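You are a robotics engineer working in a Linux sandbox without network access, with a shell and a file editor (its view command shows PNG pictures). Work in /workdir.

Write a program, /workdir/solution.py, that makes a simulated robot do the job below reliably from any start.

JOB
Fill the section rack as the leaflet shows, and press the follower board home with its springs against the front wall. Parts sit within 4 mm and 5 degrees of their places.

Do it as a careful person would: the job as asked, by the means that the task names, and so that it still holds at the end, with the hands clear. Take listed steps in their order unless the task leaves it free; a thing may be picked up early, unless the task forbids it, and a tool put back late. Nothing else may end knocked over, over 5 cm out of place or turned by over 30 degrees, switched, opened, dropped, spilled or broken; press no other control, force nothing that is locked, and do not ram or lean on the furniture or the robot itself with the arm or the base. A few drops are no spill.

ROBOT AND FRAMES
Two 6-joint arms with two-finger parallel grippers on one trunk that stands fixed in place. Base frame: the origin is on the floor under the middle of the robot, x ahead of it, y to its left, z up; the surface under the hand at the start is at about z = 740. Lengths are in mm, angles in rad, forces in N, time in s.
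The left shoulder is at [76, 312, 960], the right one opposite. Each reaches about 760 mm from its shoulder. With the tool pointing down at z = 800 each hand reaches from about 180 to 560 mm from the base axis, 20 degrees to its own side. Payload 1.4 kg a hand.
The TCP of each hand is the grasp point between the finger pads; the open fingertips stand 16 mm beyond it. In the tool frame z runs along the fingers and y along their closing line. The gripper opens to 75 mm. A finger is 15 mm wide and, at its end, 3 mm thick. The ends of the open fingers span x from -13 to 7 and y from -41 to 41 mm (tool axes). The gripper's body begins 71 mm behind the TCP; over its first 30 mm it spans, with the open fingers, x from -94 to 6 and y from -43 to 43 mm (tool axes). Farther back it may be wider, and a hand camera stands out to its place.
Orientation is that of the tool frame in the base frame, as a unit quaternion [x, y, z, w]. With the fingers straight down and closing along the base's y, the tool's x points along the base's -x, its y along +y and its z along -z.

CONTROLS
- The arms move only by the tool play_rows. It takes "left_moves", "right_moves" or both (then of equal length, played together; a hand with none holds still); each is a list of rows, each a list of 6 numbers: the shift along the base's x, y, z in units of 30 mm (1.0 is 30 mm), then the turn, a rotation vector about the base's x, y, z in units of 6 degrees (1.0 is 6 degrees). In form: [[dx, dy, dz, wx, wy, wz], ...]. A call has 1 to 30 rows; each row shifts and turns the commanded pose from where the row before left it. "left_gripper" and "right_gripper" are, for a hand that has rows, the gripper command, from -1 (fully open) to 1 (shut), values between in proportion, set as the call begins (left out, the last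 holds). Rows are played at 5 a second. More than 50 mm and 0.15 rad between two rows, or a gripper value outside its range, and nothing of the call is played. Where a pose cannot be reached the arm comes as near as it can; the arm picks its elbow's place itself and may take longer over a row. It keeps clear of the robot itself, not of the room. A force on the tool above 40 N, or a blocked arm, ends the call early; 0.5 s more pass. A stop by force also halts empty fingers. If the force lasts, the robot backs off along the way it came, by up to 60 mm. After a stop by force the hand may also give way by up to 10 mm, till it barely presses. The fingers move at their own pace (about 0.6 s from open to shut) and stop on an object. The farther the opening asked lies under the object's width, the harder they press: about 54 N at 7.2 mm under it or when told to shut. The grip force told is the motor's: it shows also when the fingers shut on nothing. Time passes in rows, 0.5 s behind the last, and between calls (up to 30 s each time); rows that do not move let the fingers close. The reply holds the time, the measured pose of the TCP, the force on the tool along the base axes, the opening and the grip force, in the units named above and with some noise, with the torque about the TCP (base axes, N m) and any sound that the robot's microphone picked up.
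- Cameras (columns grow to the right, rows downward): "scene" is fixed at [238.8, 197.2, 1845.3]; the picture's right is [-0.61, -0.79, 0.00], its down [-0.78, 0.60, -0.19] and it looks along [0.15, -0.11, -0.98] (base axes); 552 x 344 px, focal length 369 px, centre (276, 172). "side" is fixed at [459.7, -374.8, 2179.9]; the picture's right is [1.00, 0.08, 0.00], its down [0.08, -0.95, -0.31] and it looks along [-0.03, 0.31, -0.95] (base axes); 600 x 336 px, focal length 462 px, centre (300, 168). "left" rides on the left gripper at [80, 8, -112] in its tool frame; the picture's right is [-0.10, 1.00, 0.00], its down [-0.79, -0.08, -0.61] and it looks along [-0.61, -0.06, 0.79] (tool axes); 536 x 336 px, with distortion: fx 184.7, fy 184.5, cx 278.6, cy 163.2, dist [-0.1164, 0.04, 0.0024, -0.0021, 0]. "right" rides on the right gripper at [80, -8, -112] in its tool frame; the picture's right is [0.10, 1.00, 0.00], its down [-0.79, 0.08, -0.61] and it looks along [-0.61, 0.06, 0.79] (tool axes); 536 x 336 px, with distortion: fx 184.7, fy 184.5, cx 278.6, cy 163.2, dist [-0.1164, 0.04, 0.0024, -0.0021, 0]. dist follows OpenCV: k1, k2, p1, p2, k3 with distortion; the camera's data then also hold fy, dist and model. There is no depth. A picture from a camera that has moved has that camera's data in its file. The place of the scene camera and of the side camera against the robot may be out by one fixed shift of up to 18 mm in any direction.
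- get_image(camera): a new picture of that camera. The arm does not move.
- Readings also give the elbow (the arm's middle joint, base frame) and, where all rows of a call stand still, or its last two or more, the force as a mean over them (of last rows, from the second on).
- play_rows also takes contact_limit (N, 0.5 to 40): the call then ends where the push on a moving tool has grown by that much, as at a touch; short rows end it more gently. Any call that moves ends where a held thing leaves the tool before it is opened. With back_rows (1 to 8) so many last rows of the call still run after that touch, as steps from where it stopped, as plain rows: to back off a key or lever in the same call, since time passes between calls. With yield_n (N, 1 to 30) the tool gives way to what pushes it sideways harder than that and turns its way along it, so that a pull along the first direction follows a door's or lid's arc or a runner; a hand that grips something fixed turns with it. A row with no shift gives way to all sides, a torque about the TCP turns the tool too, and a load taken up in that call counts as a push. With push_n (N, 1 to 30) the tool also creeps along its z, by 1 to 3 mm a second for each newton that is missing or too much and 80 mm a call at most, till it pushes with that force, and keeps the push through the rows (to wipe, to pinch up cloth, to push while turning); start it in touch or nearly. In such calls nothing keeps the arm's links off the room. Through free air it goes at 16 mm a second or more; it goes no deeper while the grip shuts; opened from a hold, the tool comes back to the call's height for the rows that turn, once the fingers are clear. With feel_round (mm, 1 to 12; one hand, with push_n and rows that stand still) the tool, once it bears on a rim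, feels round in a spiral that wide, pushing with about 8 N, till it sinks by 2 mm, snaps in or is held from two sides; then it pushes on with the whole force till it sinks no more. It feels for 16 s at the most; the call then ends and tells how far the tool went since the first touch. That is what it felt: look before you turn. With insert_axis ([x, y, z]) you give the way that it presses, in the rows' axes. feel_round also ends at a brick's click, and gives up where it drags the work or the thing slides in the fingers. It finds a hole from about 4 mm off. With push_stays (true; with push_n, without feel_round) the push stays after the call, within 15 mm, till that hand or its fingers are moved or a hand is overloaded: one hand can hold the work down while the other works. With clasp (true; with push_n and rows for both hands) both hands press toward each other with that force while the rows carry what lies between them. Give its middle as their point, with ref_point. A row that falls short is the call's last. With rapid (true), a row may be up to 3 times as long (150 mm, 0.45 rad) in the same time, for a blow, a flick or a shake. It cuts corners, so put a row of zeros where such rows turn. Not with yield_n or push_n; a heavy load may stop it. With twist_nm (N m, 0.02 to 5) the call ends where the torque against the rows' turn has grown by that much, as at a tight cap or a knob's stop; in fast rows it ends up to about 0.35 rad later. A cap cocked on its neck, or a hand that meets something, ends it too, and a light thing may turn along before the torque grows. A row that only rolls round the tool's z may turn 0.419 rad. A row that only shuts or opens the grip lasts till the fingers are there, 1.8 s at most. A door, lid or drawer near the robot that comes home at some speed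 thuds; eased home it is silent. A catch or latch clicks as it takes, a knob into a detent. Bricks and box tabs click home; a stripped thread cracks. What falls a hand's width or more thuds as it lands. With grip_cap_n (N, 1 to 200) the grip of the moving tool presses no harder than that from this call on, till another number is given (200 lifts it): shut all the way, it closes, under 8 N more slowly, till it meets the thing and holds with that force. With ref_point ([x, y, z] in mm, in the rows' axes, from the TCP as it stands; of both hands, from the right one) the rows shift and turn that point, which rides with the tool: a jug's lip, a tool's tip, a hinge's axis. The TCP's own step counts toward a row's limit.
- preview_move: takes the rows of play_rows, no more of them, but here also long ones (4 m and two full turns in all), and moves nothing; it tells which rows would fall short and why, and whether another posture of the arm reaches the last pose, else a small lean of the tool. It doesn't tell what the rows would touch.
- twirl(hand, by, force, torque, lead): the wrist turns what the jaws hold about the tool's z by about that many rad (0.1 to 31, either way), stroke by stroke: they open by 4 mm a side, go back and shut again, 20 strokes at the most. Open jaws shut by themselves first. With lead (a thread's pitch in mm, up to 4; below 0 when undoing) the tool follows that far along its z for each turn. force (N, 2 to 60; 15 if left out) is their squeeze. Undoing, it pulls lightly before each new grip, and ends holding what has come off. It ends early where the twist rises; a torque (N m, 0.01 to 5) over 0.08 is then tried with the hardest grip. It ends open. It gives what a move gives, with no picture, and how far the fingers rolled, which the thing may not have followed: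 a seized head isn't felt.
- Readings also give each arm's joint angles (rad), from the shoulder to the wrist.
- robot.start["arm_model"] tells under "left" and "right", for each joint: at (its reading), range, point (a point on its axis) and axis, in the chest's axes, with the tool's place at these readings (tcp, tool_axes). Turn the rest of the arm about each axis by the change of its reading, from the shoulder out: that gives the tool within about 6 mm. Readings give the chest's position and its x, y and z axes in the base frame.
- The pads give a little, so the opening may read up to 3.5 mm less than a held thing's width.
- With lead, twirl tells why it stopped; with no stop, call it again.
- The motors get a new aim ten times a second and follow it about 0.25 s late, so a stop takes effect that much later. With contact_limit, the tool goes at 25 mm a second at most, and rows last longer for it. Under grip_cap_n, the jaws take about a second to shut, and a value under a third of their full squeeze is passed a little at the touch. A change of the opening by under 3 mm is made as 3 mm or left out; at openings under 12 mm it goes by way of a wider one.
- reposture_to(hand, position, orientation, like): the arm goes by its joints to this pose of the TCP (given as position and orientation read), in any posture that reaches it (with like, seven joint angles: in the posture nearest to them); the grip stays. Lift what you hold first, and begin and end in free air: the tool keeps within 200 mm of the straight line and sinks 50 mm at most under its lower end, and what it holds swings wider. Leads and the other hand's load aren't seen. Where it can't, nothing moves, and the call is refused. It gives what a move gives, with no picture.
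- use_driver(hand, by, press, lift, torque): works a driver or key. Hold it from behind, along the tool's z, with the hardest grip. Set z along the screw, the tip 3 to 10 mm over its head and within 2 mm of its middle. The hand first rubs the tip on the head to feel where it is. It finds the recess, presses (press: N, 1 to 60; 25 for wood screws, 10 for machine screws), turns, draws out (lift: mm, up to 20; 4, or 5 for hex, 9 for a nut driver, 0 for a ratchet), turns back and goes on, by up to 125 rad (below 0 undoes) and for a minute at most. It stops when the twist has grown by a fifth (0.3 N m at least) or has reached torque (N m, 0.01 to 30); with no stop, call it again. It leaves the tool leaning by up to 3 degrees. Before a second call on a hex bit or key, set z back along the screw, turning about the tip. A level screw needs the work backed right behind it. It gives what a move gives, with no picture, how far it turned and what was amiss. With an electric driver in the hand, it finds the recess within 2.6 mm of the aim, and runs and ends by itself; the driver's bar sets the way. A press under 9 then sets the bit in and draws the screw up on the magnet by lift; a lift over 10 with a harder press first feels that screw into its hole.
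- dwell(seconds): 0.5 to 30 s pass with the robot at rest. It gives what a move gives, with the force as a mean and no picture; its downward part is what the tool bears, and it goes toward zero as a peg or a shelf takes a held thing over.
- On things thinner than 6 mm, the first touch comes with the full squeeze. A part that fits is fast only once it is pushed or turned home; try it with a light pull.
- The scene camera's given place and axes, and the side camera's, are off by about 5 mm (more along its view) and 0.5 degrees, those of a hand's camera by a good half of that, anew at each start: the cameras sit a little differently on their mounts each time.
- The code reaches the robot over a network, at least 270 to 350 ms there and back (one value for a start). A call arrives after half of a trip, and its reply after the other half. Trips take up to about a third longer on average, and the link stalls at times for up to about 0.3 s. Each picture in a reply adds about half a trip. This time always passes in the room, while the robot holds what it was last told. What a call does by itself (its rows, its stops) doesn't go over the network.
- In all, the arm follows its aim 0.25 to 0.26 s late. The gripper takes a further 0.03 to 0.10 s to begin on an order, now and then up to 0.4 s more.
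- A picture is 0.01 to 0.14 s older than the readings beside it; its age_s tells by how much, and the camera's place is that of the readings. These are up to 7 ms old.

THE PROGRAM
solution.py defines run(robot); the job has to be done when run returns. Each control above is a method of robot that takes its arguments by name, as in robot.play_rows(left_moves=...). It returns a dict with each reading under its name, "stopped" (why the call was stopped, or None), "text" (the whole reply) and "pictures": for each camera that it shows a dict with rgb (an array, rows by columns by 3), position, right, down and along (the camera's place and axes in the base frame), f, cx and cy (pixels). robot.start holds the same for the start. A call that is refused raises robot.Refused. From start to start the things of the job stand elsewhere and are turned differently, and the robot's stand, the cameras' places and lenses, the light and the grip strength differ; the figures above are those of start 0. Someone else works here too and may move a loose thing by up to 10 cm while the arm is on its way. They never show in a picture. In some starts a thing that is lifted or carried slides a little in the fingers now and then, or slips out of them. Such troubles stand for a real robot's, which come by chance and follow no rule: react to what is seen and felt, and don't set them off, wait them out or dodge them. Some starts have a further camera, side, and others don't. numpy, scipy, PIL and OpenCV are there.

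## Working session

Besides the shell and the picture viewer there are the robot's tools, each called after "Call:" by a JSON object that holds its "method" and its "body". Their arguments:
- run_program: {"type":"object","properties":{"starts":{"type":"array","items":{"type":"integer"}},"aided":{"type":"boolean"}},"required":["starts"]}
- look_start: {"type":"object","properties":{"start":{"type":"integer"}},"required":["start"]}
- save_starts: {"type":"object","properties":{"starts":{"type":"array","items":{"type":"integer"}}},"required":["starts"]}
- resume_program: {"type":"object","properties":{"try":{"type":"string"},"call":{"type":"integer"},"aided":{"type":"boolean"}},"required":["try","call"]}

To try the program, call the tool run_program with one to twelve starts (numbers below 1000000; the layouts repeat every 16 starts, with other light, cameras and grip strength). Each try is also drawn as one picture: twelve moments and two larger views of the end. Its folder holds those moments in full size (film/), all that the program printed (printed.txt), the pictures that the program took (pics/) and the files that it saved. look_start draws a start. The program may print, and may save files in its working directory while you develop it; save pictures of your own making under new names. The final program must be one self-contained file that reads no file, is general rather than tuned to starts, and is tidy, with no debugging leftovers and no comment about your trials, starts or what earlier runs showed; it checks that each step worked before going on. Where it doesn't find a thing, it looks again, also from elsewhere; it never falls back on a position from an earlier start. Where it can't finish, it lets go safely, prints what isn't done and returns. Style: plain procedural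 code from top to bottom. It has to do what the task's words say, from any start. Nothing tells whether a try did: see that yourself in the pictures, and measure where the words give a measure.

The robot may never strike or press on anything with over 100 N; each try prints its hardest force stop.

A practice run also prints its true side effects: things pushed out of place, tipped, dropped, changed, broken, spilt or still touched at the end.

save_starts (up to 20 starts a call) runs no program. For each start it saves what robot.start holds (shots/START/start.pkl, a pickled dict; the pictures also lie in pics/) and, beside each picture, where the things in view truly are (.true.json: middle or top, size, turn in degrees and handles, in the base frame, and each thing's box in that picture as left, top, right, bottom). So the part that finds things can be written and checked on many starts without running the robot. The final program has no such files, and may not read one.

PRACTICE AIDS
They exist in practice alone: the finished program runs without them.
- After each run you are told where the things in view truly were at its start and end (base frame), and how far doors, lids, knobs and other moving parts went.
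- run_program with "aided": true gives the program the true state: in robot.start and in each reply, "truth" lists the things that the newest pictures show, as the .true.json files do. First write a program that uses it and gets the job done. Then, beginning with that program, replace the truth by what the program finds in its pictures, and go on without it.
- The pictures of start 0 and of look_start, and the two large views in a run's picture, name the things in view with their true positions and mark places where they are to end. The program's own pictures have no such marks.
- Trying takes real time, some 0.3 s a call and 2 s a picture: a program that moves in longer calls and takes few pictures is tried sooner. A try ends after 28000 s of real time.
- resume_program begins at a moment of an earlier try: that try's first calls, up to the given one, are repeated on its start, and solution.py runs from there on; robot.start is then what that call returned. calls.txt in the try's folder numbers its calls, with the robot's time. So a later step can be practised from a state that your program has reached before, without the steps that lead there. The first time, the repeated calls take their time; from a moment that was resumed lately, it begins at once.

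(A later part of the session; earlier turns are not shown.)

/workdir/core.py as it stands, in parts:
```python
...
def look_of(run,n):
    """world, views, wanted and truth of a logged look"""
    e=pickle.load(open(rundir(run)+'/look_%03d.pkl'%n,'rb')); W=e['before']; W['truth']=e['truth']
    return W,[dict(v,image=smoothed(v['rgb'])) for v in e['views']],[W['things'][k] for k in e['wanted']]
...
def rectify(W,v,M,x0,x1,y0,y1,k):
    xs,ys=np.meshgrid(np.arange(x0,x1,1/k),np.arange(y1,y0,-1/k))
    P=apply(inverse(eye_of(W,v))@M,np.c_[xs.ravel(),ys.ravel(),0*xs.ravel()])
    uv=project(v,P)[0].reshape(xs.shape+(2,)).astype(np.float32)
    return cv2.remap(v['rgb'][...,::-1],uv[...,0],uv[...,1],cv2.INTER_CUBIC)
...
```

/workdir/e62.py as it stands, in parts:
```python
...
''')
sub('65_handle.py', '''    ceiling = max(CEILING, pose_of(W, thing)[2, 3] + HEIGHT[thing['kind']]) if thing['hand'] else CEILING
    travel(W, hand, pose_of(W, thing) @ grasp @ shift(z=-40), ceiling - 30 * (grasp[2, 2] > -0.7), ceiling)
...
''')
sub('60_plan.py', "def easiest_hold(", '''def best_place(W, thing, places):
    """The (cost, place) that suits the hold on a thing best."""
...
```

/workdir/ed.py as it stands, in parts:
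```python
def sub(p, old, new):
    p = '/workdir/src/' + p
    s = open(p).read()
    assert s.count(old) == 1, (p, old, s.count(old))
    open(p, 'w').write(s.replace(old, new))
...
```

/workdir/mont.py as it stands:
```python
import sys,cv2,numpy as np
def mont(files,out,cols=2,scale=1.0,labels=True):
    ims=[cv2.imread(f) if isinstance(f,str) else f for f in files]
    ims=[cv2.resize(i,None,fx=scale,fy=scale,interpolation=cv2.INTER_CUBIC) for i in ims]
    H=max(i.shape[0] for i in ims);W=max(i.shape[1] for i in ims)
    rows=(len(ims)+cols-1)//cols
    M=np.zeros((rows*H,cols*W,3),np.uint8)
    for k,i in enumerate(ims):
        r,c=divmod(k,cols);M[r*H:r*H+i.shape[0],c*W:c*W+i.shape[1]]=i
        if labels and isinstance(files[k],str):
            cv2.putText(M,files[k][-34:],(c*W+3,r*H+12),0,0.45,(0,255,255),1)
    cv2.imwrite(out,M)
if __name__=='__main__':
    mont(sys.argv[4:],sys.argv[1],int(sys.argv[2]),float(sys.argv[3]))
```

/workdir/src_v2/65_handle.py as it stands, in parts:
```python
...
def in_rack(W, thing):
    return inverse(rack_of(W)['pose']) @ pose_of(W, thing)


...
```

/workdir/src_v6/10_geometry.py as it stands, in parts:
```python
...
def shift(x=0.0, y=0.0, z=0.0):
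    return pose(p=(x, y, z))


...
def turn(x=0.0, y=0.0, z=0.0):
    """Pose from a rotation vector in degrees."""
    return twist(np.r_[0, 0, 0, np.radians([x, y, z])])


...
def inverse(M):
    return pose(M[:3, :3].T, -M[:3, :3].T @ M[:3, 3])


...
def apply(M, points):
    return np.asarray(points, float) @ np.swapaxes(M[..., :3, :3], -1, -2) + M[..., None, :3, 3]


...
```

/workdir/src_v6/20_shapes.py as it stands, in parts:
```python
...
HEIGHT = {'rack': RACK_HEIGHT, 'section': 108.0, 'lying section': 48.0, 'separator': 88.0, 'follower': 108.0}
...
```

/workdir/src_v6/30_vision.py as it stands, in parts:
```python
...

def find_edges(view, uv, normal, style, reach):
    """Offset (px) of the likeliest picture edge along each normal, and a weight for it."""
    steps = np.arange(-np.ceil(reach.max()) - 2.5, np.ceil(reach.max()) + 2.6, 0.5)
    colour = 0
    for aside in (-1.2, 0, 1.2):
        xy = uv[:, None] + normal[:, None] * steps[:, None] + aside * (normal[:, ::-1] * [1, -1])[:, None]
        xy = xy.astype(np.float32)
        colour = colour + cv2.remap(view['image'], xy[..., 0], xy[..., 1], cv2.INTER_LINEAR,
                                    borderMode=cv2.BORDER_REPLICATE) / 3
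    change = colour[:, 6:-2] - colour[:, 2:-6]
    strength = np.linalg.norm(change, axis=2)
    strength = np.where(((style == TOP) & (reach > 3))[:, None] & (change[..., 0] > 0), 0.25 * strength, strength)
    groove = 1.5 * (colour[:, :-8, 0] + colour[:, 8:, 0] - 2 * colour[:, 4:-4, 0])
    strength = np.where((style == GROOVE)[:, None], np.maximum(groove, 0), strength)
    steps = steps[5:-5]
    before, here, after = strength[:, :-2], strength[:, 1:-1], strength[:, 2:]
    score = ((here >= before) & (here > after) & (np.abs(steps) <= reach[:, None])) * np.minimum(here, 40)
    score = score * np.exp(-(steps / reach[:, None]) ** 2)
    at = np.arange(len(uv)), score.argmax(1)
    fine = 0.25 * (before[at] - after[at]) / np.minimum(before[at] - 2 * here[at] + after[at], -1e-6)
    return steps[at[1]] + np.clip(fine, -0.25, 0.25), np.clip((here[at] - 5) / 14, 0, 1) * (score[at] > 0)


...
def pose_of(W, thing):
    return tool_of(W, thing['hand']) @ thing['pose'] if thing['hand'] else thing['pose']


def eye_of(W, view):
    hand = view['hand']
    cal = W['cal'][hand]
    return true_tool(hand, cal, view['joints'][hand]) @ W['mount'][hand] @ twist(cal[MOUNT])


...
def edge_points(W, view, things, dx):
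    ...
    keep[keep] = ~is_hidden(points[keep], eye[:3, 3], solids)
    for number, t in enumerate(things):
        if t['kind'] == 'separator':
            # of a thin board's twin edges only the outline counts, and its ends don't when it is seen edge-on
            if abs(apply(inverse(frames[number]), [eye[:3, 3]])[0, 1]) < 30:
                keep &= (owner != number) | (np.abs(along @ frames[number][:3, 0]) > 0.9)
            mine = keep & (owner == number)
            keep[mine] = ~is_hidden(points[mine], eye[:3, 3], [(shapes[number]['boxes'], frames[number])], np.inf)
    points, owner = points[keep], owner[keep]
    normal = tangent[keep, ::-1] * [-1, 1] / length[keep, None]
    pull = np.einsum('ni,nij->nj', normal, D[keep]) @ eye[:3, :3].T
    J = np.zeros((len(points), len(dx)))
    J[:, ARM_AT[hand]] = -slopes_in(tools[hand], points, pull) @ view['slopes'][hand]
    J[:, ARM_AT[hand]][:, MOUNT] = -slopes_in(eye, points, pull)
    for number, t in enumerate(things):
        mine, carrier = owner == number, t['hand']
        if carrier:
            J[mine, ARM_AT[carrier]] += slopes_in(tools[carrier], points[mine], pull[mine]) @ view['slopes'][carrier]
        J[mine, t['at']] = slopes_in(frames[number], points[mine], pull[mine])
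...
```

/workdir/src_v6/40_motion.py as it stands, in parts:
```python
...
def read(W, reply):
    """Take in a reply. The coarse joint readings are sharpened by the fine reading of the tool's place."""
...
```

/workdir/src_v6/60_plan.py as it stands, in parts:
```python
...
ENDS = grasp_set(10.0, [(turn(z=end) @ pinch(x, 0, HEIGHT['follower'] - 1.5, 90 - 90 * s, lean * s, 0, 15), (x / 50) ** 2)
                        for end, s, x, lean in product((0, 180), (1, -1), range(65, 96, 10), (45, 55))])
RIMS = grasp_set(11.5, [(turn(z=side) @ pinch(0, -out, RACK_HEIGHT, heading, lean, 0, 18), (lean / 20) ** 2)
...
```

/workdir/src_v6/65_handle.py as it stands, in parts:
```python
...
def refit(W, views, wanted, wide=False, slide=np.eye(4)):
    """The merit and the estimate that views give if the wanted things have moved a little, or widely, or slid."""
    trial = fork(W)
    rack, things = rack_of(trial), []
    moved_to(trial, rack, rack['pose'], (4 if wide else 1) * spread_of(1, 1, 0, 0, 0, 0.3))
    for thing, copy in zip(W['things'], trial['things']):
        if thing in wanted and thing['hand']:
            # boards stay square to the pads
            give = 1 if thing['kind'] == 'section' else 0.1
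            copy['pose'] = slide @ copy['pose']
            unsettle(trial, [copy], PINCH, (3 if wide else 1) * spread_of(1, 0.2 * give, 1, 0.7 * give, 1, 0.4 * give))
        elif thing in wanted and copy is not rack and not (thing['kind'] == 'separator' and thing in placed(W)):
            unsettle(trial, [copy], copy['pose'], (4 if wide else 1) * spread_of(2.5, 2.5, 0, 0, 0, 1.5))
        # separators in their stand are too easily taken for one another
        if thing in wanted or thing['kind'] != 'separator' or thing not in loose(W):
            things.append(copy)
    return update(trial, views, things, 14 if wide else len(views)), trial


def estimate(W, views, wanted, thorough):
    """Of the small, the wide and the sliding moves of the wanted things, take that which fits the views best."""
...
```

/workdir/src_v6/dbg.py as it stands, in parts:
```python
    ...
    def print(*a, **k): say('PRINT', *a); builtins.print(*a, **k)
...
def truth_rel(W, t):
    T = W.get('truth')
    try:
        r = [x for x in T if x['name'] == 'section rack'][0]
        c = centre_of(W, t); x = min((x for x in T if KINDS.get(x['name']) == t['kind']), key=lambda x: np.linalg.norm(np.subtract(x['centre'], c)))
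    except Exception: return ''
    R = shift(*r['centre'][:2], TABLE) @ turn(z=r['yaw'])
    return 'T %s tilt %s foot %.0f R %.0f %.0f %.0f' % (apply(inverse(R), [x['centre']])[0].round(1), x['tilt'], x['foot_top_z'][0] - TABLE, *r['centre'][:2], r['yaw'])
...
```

View /workdir/v/a.png

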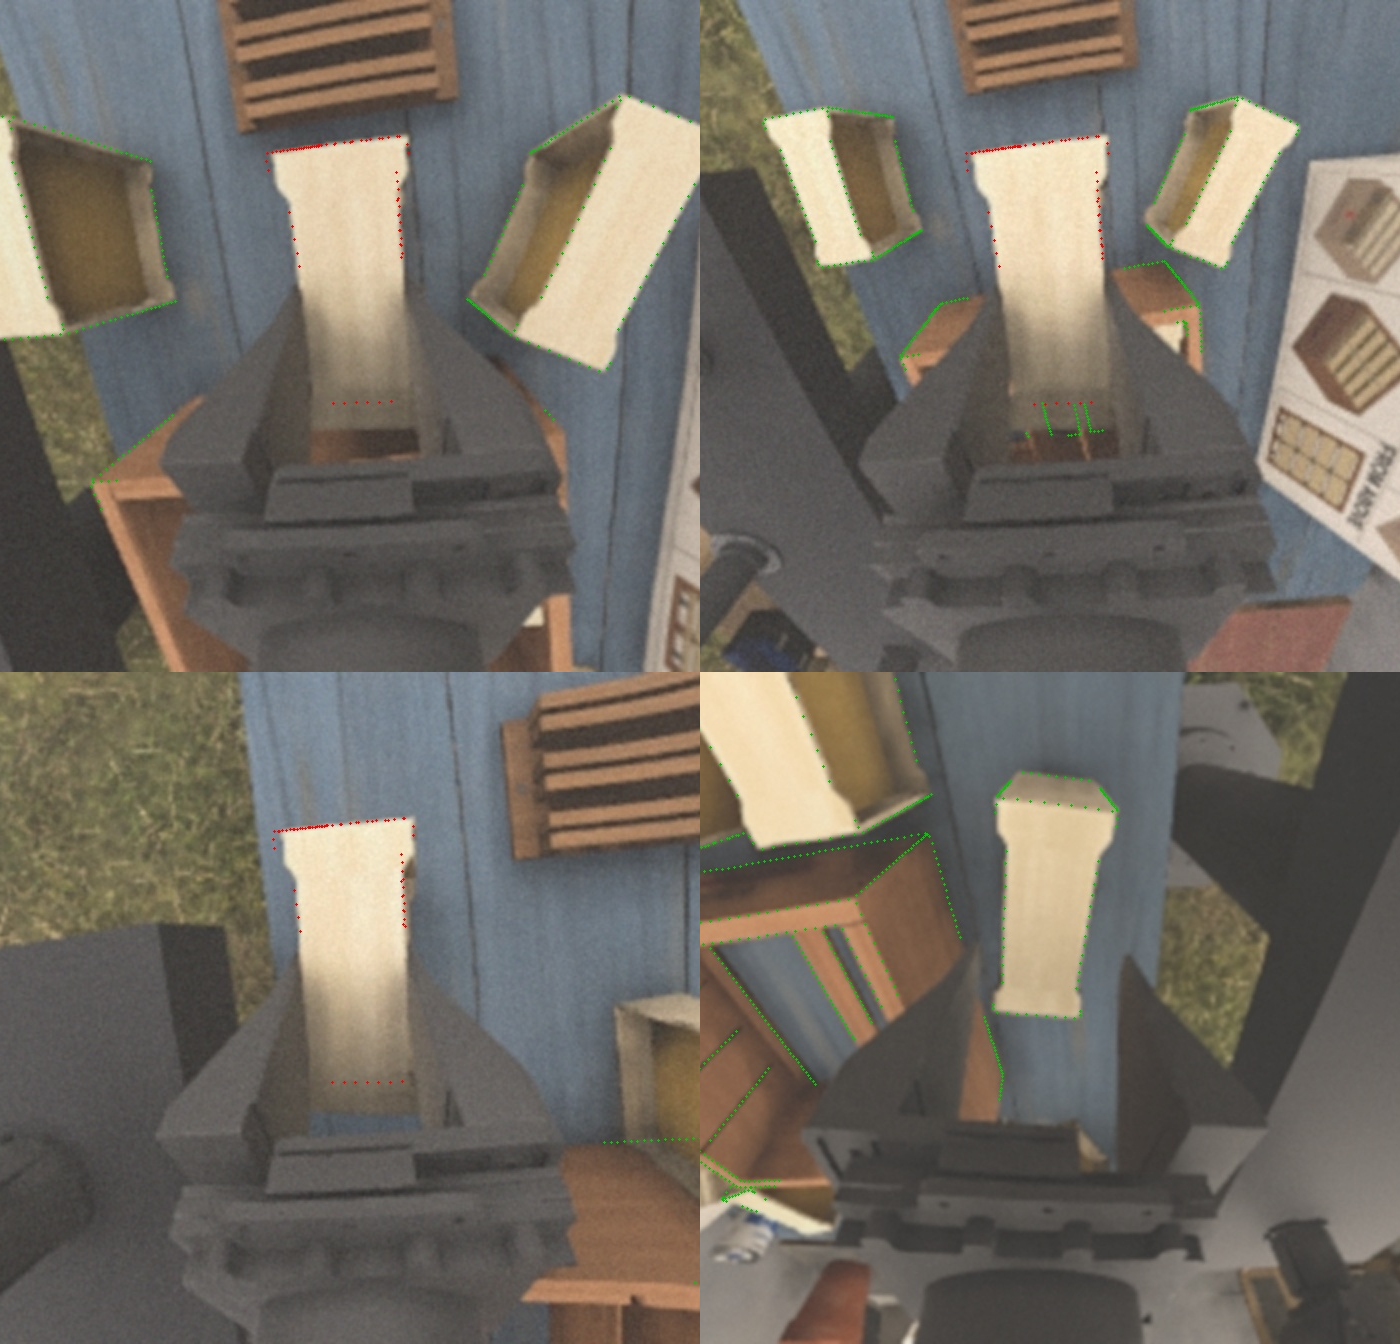

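```bash
cd /workdir && cut -c1-200 runs/043_start128/out.txt | grep -v "^STATE\|^   [lr] dq\|^PRINT" | tail -22; echo; cut -c1-260 runs/043_start132/out.txt | grep -v "^STATE\|^   [lr] dq\|^PRINT" | tail -26
```

```text
-- follower 9 at [ 473. -316.] right cost 7.0 G [ 65.8  -0.  107.1] [ -0.  55. 180.] -> [320.  20.] -105 t 1299.8
   95 grab      71 c [  39.2 -339.9   62.1] z 7.8..8.4 rot [-0.7 -0.1 -1.7] T [  35.3 -334.4   62. ] tilt 0 foot 8 R 428 29 2
      grip 10.9
TROUBLE the follower is not where it should be in run>work>fill_rack>fetch>pick_up>lift>look
   96 lift      13 c [  35.3 -335.4   84.5] z 29.2..31.9 rot [ 0.6  0.7 -1.5] T [  30.4 -332.3   84. ] tilt 4 foot 27 R 428 29 2
stock 9 views rac(426,25,1) fol(50,0,-0)
TROUBLE the follower is not where it should be in run>work>fill_rack>fetch>hand_over>look
   97 hand_over 8 c [-107.    -7.2  178.5] z 121.7..127.4 rot [-1.   1.4 87.9] T [-112.3   -7.1  178. ] tilt 5 foot 119 R 428 29 2
stock 9 views rac(426,25,1) fol(50,0,-0)
TROUBLE the follower is not where it should be in run>work>fill_rack>fetch>hand_over>look
   98 hand_over 7 c [-169.7   -7.8  175.1] z 117.6..124.7 rot [-0.6  2.  73.1] T [-175.3   -6.9  174. ] tilt 5 foot 114 R 428 29 2
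stock 9 views rac(426,26,1) fol(50,0,-0)
TROUBLE the follower is not where it should be in run>work>fill_rack>fetch>hand_over>look
   99 hand_over 24 c [-185.4   -3.7  179.4] z 122.5..128.2 rot [ -1.2  -1.1 -77.4] T [-189.4   -7.4  177. ] tilt 5 foot 117 R 428 29 2
stock 9 views rac(427,25,2) fol(50,0,-0)
TROUBLE the follower is not where it should be in run>work>fill_rack>fetch>hand_over>look
  100 hand_over 21 c [-186.    -3.8  177.6] z 120.4..126.9 rot [ -1.5  -1.1 -77.5] T [-189.4   -7.4  175. ] tilt 5 foot 114 R 428 29 2
  101 set_down  52 c [  32.1 -344.2  177.5] z 118.5..128.8 rot [-3.2 -2.5 -2. ] T [  24.3 -337.1  169. ] tilt 6 foot 106 R 428 29 2
  102 set_down  79 c [  37.  -340.9   73.7] z 16.9..22.6 rot [-0.7  1.5 -2.2] T [  32.4 -333.3   68. ] tilt 6 foot 3 R 428 29 2
      let go c [  41.7 -341.7   63.2] z 8.2..10.2 rot [-0.7  0.5 -2.1] open 26
  103 set_down  94 c [  44.5 -339.7   62.7] z 8.6..8.8 rot [-0.5 -0.  -1.6] T [  40.3 -334.6   62. ] tilt 0 foot 8 R 428 29 2
VERDICT [236.1   0.    2. ] [1, 0, 1, 1, 2, 1, 1, 1, 1, 1, 2, 236]

TROUBLE the right arm stopped short: stopped in row 29 (right hand): the held thing left the tool; the commanded pose is now the measured one in run>work>fill_rack>fetch>pick_up>move>set_down>travel>follow>play
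stock 18 views rac(389,128,-89) sec(466,-50,22) fol(426,-211,180)
   78 seat_part 77/80 c [ 54.8 -67.6  59.2] z 5.0..5.4 rot [-0.2  0.1  0.1] T [ 54.8 -68.   60. ] tilt 0 foot 6 R 386 128 -89
-- section 11 at [466. -50.] left cost 0.9 G [ -2.7   0.  114. ] [ -0. -20. 180.] -> [-54. -66.] 0 t 1213.7
TROUBLE the section is not where it should be in run>work>fill_rack>fetch>pick_up>grab>look
   79 grab      46 c [181.7  75.2  54.1] z 0.1..0.1 rot [  0.1  -0.1 -69. ] T [181.4  75.8  54. ] tilt 90 foot 0 R 386 128 -89
      grip 57.0
stock 18 views rac(389,128,-89) sec(466,-51,22) fol(427,-211,180)
   80 seat_part 77/80 c [ 54.4 -67.8  59.3] z 5.1..5.5 rot [-0.2  0.1 -0. ] T [ 54.8 -68.   60. ] tilt 0 foot 6 R 386 128 -89
-- section 11 at [466. -51.] left cost 0.9 G [ -2.7   0.  114. ] [ -0. -20. 180.] -> [-54. -66.] 0 t 1367.5
   81 grab      47 c [181.8  75.3  54. ] z -0.0..0.1 rot [  0.1  -0.1 -69. ] T [181.4  75.8  54. ] tilt 90 foot 0 R 386 128 -89
TROUBLE the left hand does not come to its goal in run>work>fill_rack>fetch>pick_up>grab>settle
      grip 57.0
stock 18 views rac(389,128,-89) sec(465,-51,22) fol(426,-212,180)
   82 seat_part 76/81 c [ 54.6 -67.8  59.3] z 5.1..5.6 rot [-0.2  0.1  0.1] T [ 54.8 -68.   60. ] tilt 0 foot 6 R 386 128 -89
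-- section 11 at [465. -51.] left cost 0.9 G [ -2.7   0.  114. ] [ -0. -20. 180.] -> [-54. -66.] 0 t 1550.6
TROUBLE the section is not where it should be in run>work>fill_rack>fetch>pick_up>grab>look
   83 grab      44 c [179.1  73.2  54.1] z -0.0..0.2 rot [  0.1  -0.1 -68.9] T [181.3  74.8  54. ] tilt 90 foot 0 R 386 128 -89
      grip 57.0
stock 18 views rac(389,127,-89) sec(466,-51,22) fol(427,-212,180)
   84 seat_part 76/83 c [ 54.6 -67.9  59.4] z 5.2..5.6 rot [-0.2  0.1  0.4] T [ 54.8 -68.   60. ] tilt 0 foot 6 R 386 128 -89
-- section 11 at [466. -51.] left cost 0.9 G [-10.2   0.  114. ] [ -0. -20. 180.] -> [-54. -66.] 0 t 1702.3
TROUBLE the section is not where it should be in run>work>fill_rack>fetch>pick_up>grab>look
   85 grab      41 c [179.8  73.4  54. ] z -0.1..0.1 rot [  0.1  -0.1 -69.1] T [181.3  74.8  54. ] tilt 90 foot 0 R 386 128 -89
      grip 57.0
VERDICT [359.1   0.   89. ] [1, 2, 1, 1, 1, 1, 1, 1, 1, 51, 2, 359]
```

```bash
cd /workdir && grep -v "^STATE\|^   [lr] dq\|^PRINT" runs/043_start131/out.txt | grep -B4 "^TROUBLE" | cut -c1-200; grep -c "left the tool" runs/04[13]*/printed.txt
```

```text
-- section 1 at [ 356. -225.] right cost 0.5 G [ -1.1   0.5 112.7] [  0.9 -10.  174.9] -> [54. 88.] 180 t 468.0
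   24 grab      75 c [208.  -54.7  54. ] z -0.1..0.1 rot [ 0.1 -0.1 -5.2] T [207.9 -55.2  54. ] tilt 0 foot 0 R 375 -14 -81
      grip 36.8
  !! play_rows stopped in row 6 (right hand): the held thing left the tool; the commanded pose is now the measured one ["right joints allow a turn about the tool's z of: [0.524, -3.84]", 'stopped in r
TROUBLE the right arm stopped short: stopped in row 6 (right hand): the held thing left the tool; the commanded pose is now the measured one in run>work>fill_rack>fetch>pick_up>lift>go_through>follow>
--
   26 grab      73 c [217.5 -55.2  53.8] z -0.2..-0.1 rot [ 0.1 -0.  -2.8] T [217.1 -54.6  54. ] tilt 0 foot 0 R 375 -14 -81
      grip 36.8
   27 lift      73 c [217.6 -53.9  80.1] z 25.4..26.8 rot [-0.3  0.6 -3.2] T [216.3 -53.5  80. ] tilt 0 foot 25 R 375 -14 -81
  !! play_rows stopped in row 6 (right hand): the held thing left the tool; the commanded pose is now the measured one ["right joints allow a turn about the tool's z of: [3.491, -0.698]", 'stopped in 
TROUBLE the right arm stopped short: stopped in row 6 (right hand): the held thing left the tool; the commanded pose is now the measured one in run>work>fill_rack>insert>travel>follow>play
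--
-- section 6 at [355. 231.] left cost 1.3 G [  9.7   0.5 112.4] [ -1.8  19.9 174.7] -> [-54.  88.] 180 t 1110.4
   36 grab      81 c [-240.2   16.5   53.6] z -0.6..-0.2 rot [  0.2  -0.1 -11. ] T [-241.6   15.    54. ] tilt 0 foot 0 R 375 -14 -81
      grip 36.8
  !! play_rows stopped in row 6 (left hand): the held thing left the tool; the commanded pose is now the measured one ["left joints allow a turn about the tool's z of: [0.524, -3.665]", 'stopped in ro
TROUBLE the left arm stopped short: stopped in row 6 (left hand): the held thing left the tool; the commanded pose is now the measured one in run>work>fill_rack>fetch>pick_up>lift>go_through>follow>pl
--
-- section 6 at [ 243. -198.] right cost 0.2 G [ -1.4   0.  114.4] [ -0. -10. 180.] -> [54. 37.] 180 t 1770.2
   64 grab      88 c [ 164.8 -161.6   53.7] z -0.5..-0.2 rot [-0.  -0.2 77.4] T [ 163.7 -161.6   54. ] tilt 0 foot 0 R 375 -14 -81
      grip 36.8
  !! play_rows stopped in row 6 (right hand): the held thing left the tool; the commanded pose is now the measured one ["right joints allow a turn about the tool's z of: [1.745, -2.618]", 'stopped in 
TROUBLE the right arm stopped short: stopped in row 6 (right hand): the held thing left the tool; the commanded pose is now the measured one in run>work>fill_rack>fetch>pick_up>lift>go_through>follow>
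--
      grip 2.4
  104 lift      75 c [200.4 -19.1  55.2] z 31.7..80.5 rot [90.8  6.5  7. ] T [200.2 -20.6  55. ] tilt 89 foot 29 R 375 -14 -81
  105 set_down  75 c [ 209.4 -161.5  195. ] z 136.0..148.8 rot [12.9  0.1 10.8] T [ 210.1 -162.9  196. ] tilt 167 foot 137 R 375 -14 -81
  !! play_rows stopped in row 12 (right hand): the held thing left the tool; the commanded pose is now the measured one ["right joints allow a turn about the tool's z of: [2.269, -1.92]", 'stopped in 
TROUBLE the right arm stopped short: stopped in row 12 (right hand): the held thing left the tool; the commanded pose is now the measured one in run>work>fill_rack>fetch>pick_up>move>set_down>follow>p
runs/041_start112/printed.txt:1
runs/041_start113/printed.txt:1
runs/041_start114/printed.txt:0
runs/041_start115/printed.txt:0
runs/041_start116/printed.txt:0
runs/041_start118/printed.txt:0
runs/041_start119/printed.txt:0
runs/041_start120/printed.txt:3
runs/041_start121/printed.txt:0
runs/041_start122/printed.txt:0
runs/041_start123/printed.txt:0
runs/041_start124/printed.txt:0
runs/043_start116/printed.txt:1
runs/043_start118/printed.txt:1
runs/043_start122/printed.txt:0
runs/043_start123/printed.txt:0
runs/043_start128/printed.txt:0
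runs/043_start129/printed.txt:0
runs/043_start130/printed.txt:0
runs/043_start131/printed.txt:5
runs/043_start132/printed.txt:1
runs/043_start133/printed.txt:0
runs/043_start134/printed.txt:0
runs/043_start135/printed.txt:0
```

```bash
cd /workdir && python3 - <<'EOF'
import glob,re
for f in sorted(glob.glob('runs/0[34]*/out.txt')):
    s=open(f,errors='ignore').read()
    B=s.split('\n-- ')[1:]
    for b in B:
        m=re.search(r'TROUBLE (.*left the tool.*|.*slipped out.*)',b)
        if m:
            L=b[:m.start()].split('\n')
            print(f.split('/')[1],L[0][:110],'|',re.findall(r'grip (\S+)',b)[:1],re.findall(r'row \d+',m.group(1)),m.group(1).split(' in ')[-1].split('>')[3:-2])
EOF
sed -n 1,12p runs/043_start131/calls.txt | cut -c1-200
```

```text
039_start96 separator 11 at [472. 370.] left cost 0.0 G [ 0.   0.  82.5] [180.   0. 180.] -> [ 0. 11.] 0 t 405.4 | ['1.0'] ['row 5'] ['insert', 'enter_separator', 'dip']
041_start112 section 6 at [508. 276.] left cost 0.2 G [ -1.4   0.  114.4] [180.  10. 180.] -> [54. 88.] 0 t 614.3 | ['37.0'] ['row 16'] ['insert', 'travel']
041_start113 section 6 at [303. -10.] right cost 0.9 G [  0.    0.  114.5] [180.   0. 180.] -> [ 305. -141.] 105 t 139.6 | ['37.0'] ['row 24'] ['move', 'set_down', 'travel']
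041_start120 section 1 at [433. 206.] left cost 0.2 G [  1.4  -0.  114.4] [ -0.  10. 180.] -> [ 54. -15.] 0 t 1003.7 | ['37.0'] ['row 6'] ['fetch', 'lift', 'go_through']
041_start120 section 9 at [359. 224.] left cost 2.3 G [  3.6  -0.5 111.6] [   3.5   34.8 -173.9] -> [-54. -15.] 0 t 1264.8 | ['36.7'] ['row 6'] ['insert', 'travel']
041_start120 section 10 at [510. 227.] left cost 2.5 G [ 12.1  -0.  113.1] [ -0.  35. 180.] -> [-54. -15.] 0 t 1426.0 | ['36.7'] ['row 8'] ['set_down', 'settle', 'go_through']
043_start116 section 3 at [353. 341.] left cost 1.3 G [ -2.7  -0.5 112.2] [  -2.3  -24.9 -174.5] -> [54. 88.] 0 t 516.5 | ['37.0'] ['row 10'] ['park', 'travel']
043_start118 section 2 at [434. 356.] left cost 1.3 G [ -2.7  -0.5 112.2] [  -2.3  -24.9 -174.5] -> [54. 88.] 0 t 603.2 | ['37.1'] ['row 9'] ['set_down', 'settle', 'go_through']
043_start131 section 1 at [ 356. -225.] right cost 0.5 G [ -1.1   0.5 112.7] [  0.9 -10.  174.9] -> [54. 88.] 180 t 468.0 | ['36.8'] ['row 6'] ['fetch', 'pick_up', 'lift', 'go_through']
043_start131 section 4 at [ 358. -233.] right cost 0.5 G [  1.1  -0.5 112.7] [-179.1  -10.   174.9] -> [54. 88.] 0 t 619.9 | ['36.8'] ['row 6'] ['insert', 'travel']
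043_start131 section 6 at [355. 231.] left cost 1.3 G [  9.7   0.5 112.4] [ -1.8  19.9 174.7] -> [-54.  88.] 180 t 1110.4 | ['36.8'] ['row 6'] ['fetch', 'pick_up', 'lift', 'go_through']
043_start131 section 6 at [ 243. -198.] right cost 0.2 G [ -1.4   0.  114.4] [ -0. -10. 180.] -> [54. 37.] 180 t 1770.2 | ['36.8'] ['row 6'] ['fetch', 'pick_up', 'lift', 'go_through']
043_start131 lying section 12 at [ 382. -218.] right cost 6.8 G [-52.5  10.9  46.4] [ 90.  54. 180.] -> [ 260. -239.] 110 t | ['2.4'] ['row 12'] ['fetch', 'pick_up', 'move', 'set_down']
043_start132 section 6 at [542. -93.] right cost 2.3 G [ -2.7   0.  114. ] [180.  20. 180.] -> [364. -74.] 16 t 1047.7 | ['36.8'] ['row 29'] ['fetch', 'pick_up', 'move', 'set_down', 'travel']
1 3.3 s play_rows
2 8.1 s play_rows
3 9.9 s play_rows
4 12.6 s play_rows
5 12.9 s get_image
6 17.9 s play_rows
7 18.2 s get_image
8 21.9 s play_rows
9 22.3 s get_image
10 25.8 s play_rows
11 26.1 s get_image
12 30.7 s play_rows
```

```bash
cd /workdir && python3 - <<'EOF'
from core import *
ims=[]
for n in (95,96,97):
    ims.append(cv2.imread('runs/043_start128/ov_%03d.jpg'%n)[:672,250:850])
W,views,wanted=look_of('042_start112',7); t=wanted[-1]; estimate(W,views,wanted,True)
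R=[]
for v in views:
    print(v['hand'],apply(inverse(pose_of(W,t)),[eye_of(W,v)[:3,3]]))
    R.append(rectify(W,v,pose_of(W,t)@shift(y=-8)@turn(x=90),-120,120,-10,120,3.75))
R=np.hstack(R)
cv2.imwrite('v/a.png',np.vstack([np.hstack(ims),R[:,:1800]]))
EOF
```

```text
left [[-140.61    6.75  175.88]]
right [[-152.11 -293.06  190.12]]
```

View /workdir/v/a.png

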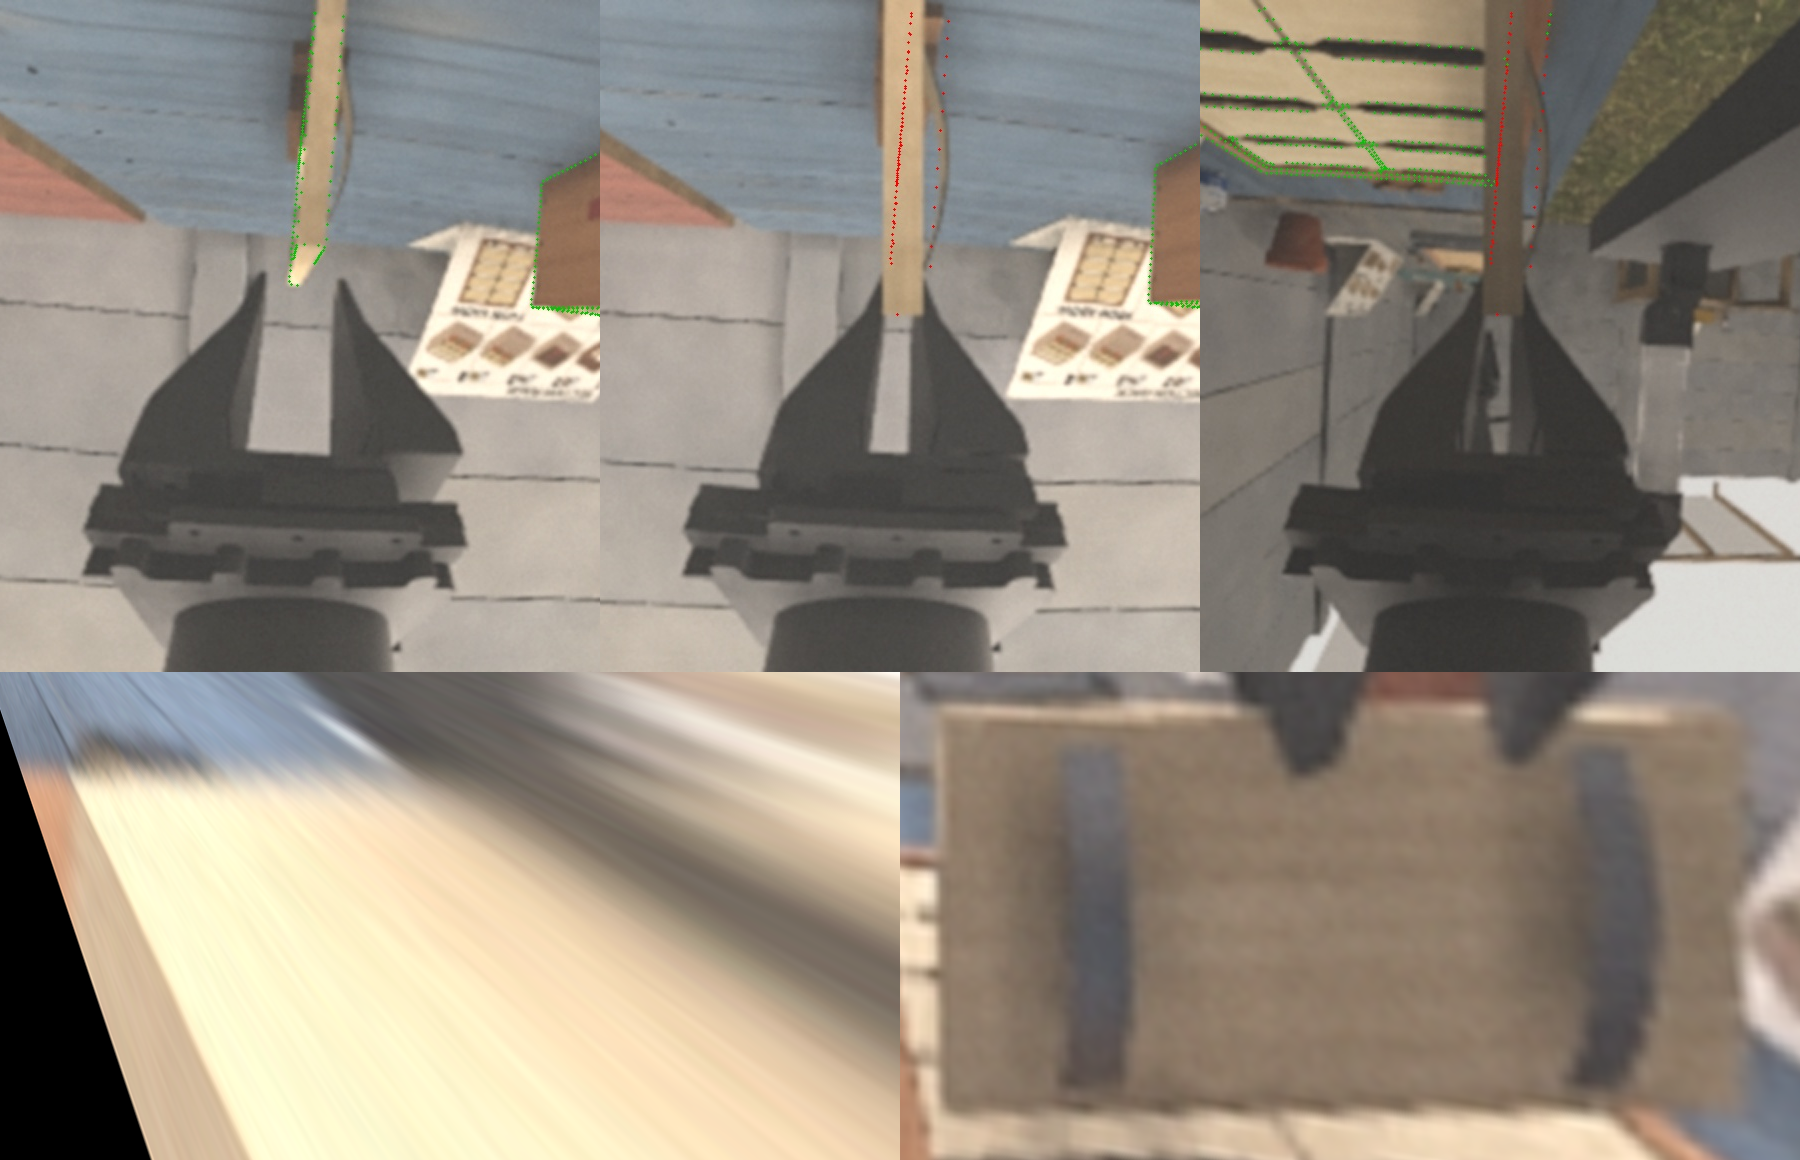

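```bash
cd /workdir && cat > e63.py <<'EOF'
from ed import *
sub('60_plan.py', "product((0, 180), (1, -1), range(65, 96, 10), (45, 55))])", "product((0, 180), (1, -1), (90, 96), (45, 55))])")
sub('65_handle.py', "give = 1 if thing['kind'] == 'section' else 0.1", "give = {'section': 1, 'follower': 0.5, 'separator': 0.1}[thing['kind']]")
sub('30_vision.py', '''    points, owner = points[keep], owner[keep]
    normal = tangent[keep, ::-1] * [-1, 1] / length[keep, None]
''', '''    normal = tangent[:, ::-1] * [-1, 1] / (length[:, None] + 1e-9)
    keep[keep] = ~is_doubled(uv[keep], normal[keep], length[keep], owner[keep], edge[keep])
    points, owner, normal = points[keep], owner[keep], normal[keep]
''')
sub('30_vision.py', "def find_edges(", '''def is_doubled(uv, normal, length, owner, edge):
    """Which points of a thing fall on another of its edges that shows at a larger scale."""
    a, b = cKDTree(uv).query_pairs(6, output_type='ndarray').T
    same = ((owner[a] == owner[b]) & (edge[a] != edge[b]) & (np.abs((normal[a] * normal[b]).sum(1)) > 0.95)
            & (np.abs(((uv[a] - uv[b]) * normal[a]).sum(1)) < 1))
    return np.isin(np.arange(len(uv)), np.where(length[a] < length[b], a, b)[same])


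def find_edges(''')
EOF
python3 e63.py && cat > t57.py <<'EOF'
from core import *
import re
from multiprocessing import Pool
# re-estimate logged looks (by caller) and compare with the truth
def job(a):
    run,n,old,who=a
    W,views,wanted=look_of(run,n); t0=time.process_time()
    estimate(W,views,wanted,who in('insert','set_down','hand_over')); t=wanted[-1]
    m=re.search(r'T \[(.*?)\] tilt (\d+)',truth_rel(W,t))
    if not m: return None
    T=np.array(m.group(1).split()+[m.group(2)],float); T[3]=min(T[3],180-T[3])
    if t['kind']=='follower': T[:3]+=in_rack(W,t)[:3,1]*5.6
    M=in_rack(W,t); c=np.r_[apply(M,[[0,0,HEIGHT[t['kind']]/2]])[0],np.degrees(np.arccos(M[2,2]))]
    return run,n,t['kind']+' '+who,old-T,c-T,t['seen'][1],time.process_time()-t0,t['seen'][0]
jobs=[]
for f in sorted(glob.glob('/workdir/runs/%s/out.txt'%sys.argv[3])):
    for b in open(f).read().split('\n-- ')[1:]:
        for m in re.finditer(r'(\d+) (%s) .*? c \[(.*?)\].*?rot \[(.*?)\]'%sys.argv[2],b):
            if b[:3] in sys.argv[1]: jobs.append((f.split('/')[-2],int(m.group(1)),np.r_[np.array(m.group(3).split(),float),np.hypot(*np.array(m.group(4).split(),float)[:2])],m.group(2)))
jobs=jobs[::int(sys.argv[4])]
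with Pool(os.cpu_count()) as p: R=[r for r in p.map(job,jobs) if r]
for r in R:
    if np.abs(r[4]).max()>float(sys.argv[5]) or r[5]<0.5 or r[7]<18: print(r[0],r[1],r[2],r[3].round(1),r[4].round(1),'%.2f %.1fs n%d'%r[5:])
print(len(R),'rms old',np.sqrt(np.mean([r[3]**2 for r in R],0)),'new',np.sqrt(np.mean([r[4]**2 for r in R],0)),'share',np.percentile([r[5] for r in R],[0,10,50]),'time',np.mean([r[6] for r in R]))
EOF
export OMP_NUM_THREADS=1 OPENBLAS_NUM_THREADS=1; time python3 t57.py sec 'lift' '043*' 1 3.5
```

```text
043_start128 84 section lift [ 6.6  1.3 -2.8  0.9] [ 6.4  1.2 -2.7  0.7] 0.89 0.8s n58
106 rms old [3.73 1.47 2.42 3.2 ] new [1.35 1.4  0.97 0.61] share [0.54 0.75 0.85] time 0.25455368240566045
real	0m15.246s
user	0m27.743s
sys	0m0.619s
```

```bash
cd /workdir && export OMP_NUM_THREADS=1 OPENBLAS_NUM_THREADS=1; time python3 t57.py sec 'set_down' '04[13]*' 1 4; time python3 t57.py sepfol 'insert|line_up|enter_...|seat_part' '043*' 1 3;  time python3 t57.py sec 'insert|line_up|enter_...|seat_part' '043*' 2 3.3
```

```text
041_start112 106 section set_down [ 5.3 -0.6 -1.9 -0.4] [ 4.2 -0.4 -1.7 -0.3] 0.83 0.3s n62
041_start112 108 section set_down [ 4.3 -1.3  0.1  0.2] [ 4.1 -1.5  0.1  0.2] 0.76 0.1s n88
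041_start124 89 section set_down [-3.5  5.  -2.2 -0.3] [-3.5  5.2 -2.2 -0.4] 0.85 0.7s n55
041_start124 90 section set_down [-3.3  4.7 -2.3  0.2] [-3.3  4.8 -2.3  0.2] 0.90 0.6s n55
041_start124 91 section set_down [-2.7  6.7 -0.2  0. ] [-2.7  6.7 -0.2  0. ] 0.86 0.1s n68
043_start118 31 section set_down [-11.5   0.1  -9.2  -9.8] [-11.6   0.   -9.2  -9.8] 0.65 0.5s n40
043_start118 32 section set_down [-16.3   2.8 -10.8 -21. ] [-15.9   2.7 -10.7 -21. ] 0.51 1.3s n39
043_start118 33 section set_down [-15.2   6.   -9.8 -16.8] [-15.    6.1  -9.7 -16.9] 0.62 0.5s n38
043_start118 34 section set_down [-17.9   7.2 -10.4 -28.5] [-17.6   7.4 -11.9 -28.5] 0.47 1.3s n38
043_start118 38 section set_down [-15.3  -2.8 -12.  -16.6] [-15.5  -2.8 -12.  -16.7] 0.64 0.4s n38
043_start118 39 section set_down [-14.   -4.8 -12.3 -18.7] [-13.8  -4.1 -12.2 -18.5] 0.64 0.4s n38
043_start118 44 section set_down [ 14.7   0.  -20.6 -15.7] [ 14.7   0.4 -20.7 -15.8] 0.44 1.7s n39
043_start118 45 section set_down [ 13.3   0.  -20.9 -17.8] [ 13.    0.3 -20.6 -17.6] 0.53 1.1s n47
043_start128 85 section set_down [ 6.3 -1.1 -2.6 -0.2] [ 6.1 -1.1 -2.6  0. ] 0.91 0.2s n52
043_start128 86 section set_down [ 6.  -1.4 -2.6  0.5] [ 6.  -1.4 -2.6  0.5] 0.56 1.1s n52
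043_start128 87 section set_down [8.6 1.2 0.  0.1] [7.1 0.9 0.1 0.1] 0.66 0.1s n87
043_start134 31 section set_down [ -8.6  -0.8 -11.9  -8.1] [ -8.7  -0.9 -11.8  -8.1] 0.56 1.4s n40
043_start134 32 section set_down [ -9.   -1.1 -11.8 -12.9] [ -8.9  -1.1 -11.8 -12.7] 0.61 1.2s n40
74 rms old [5.5  2.   5.09 6.44] new [5.42 2.   5.11 6.43] share [0.44 0.61 0.82] time 0.46205475839189186
043_start122 7 separator insert [  0.2 -50.7   0.3   1.4] [  0.1 -50.6   0.2   1.4] 0.72 5.9s n150
043_start122 15 separator insert [-1.9  0.3  6.3 -3.2] [-1.9  0.2  6.3 -3.3] 0.48 5.3s n146
043_start128 10 separator insert [-3.8 -0.8 -1.4 -0.5] [-3.8 -0.8 -1.4 -0.5] 0.58 6.4s n147
043_start128 25 separator insert [-2.8 -0.4 -0.2  0.9] [-3.3 -0.5 -0.3  0.9] 0.68 2.4s n149
043_start129 91 follower seat_part [ 0.6 -0.6 -0.   0.6] [14.1 -0.8 -0.4  0.9] 0.89 4.4s n185
043_start133 17 separator insert [-3.4  0.5  1.1 -0.4] [-3.4  0.5  1.2 -0.4] 0.71 2.5s n132
043_start135 19 separator insert [-4.4  0.4 -0.2 -0.9] [-4.3  0.4 -0.2 -0.9] 0.75 2.5s n146
240 rms old [1.21 3.33 1.05 0.65] new [1.51 3.32 1.05 0.63] share [0.48 0.68 0.76] time 1.7066497469000004
043_start131 48 section line_up [ 2.2  2.1 -4.6  0.7] [ 2.3  2.  -4.5  0.7] 0.64 5.7s n170
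043_start131 52 section line_up [ 1.9  2.1 -3.3  0.3] [ 1.7  2.3 -3.6  0.3] 0.61 5.0s n173
043_start131 54 section line_up [ 1.6  1.8 -3.5  0.8] [ 1.4  1.8 -3.4  0.8] 0.64 0.7s n173
043_start131 58 section line_up [ 0.9  0.6 -2.1  0.1] [ 2.1  1.3 -4.1  2. ] 0.61 5.2s n171
043_start131 63 section seat_part [-3.6  0.2 -1.1  0.9] [-3.5  0.3 -1.1  0.9] 0.79 0.7s n91
244 rms old [1.   0.81 1.19 0.67] new [0.97 0.8  1.19 0.65] share [0.58 0.65 0.72] time 1.291587764172131
real	0m19.106s
user	0m34.267s
sys	0m1.198s

real	3m32.103s
user	6m42.579s
sys	0m9.599s

real	2m47.858s
user	5m12.558s
sys	0m5.377s
```

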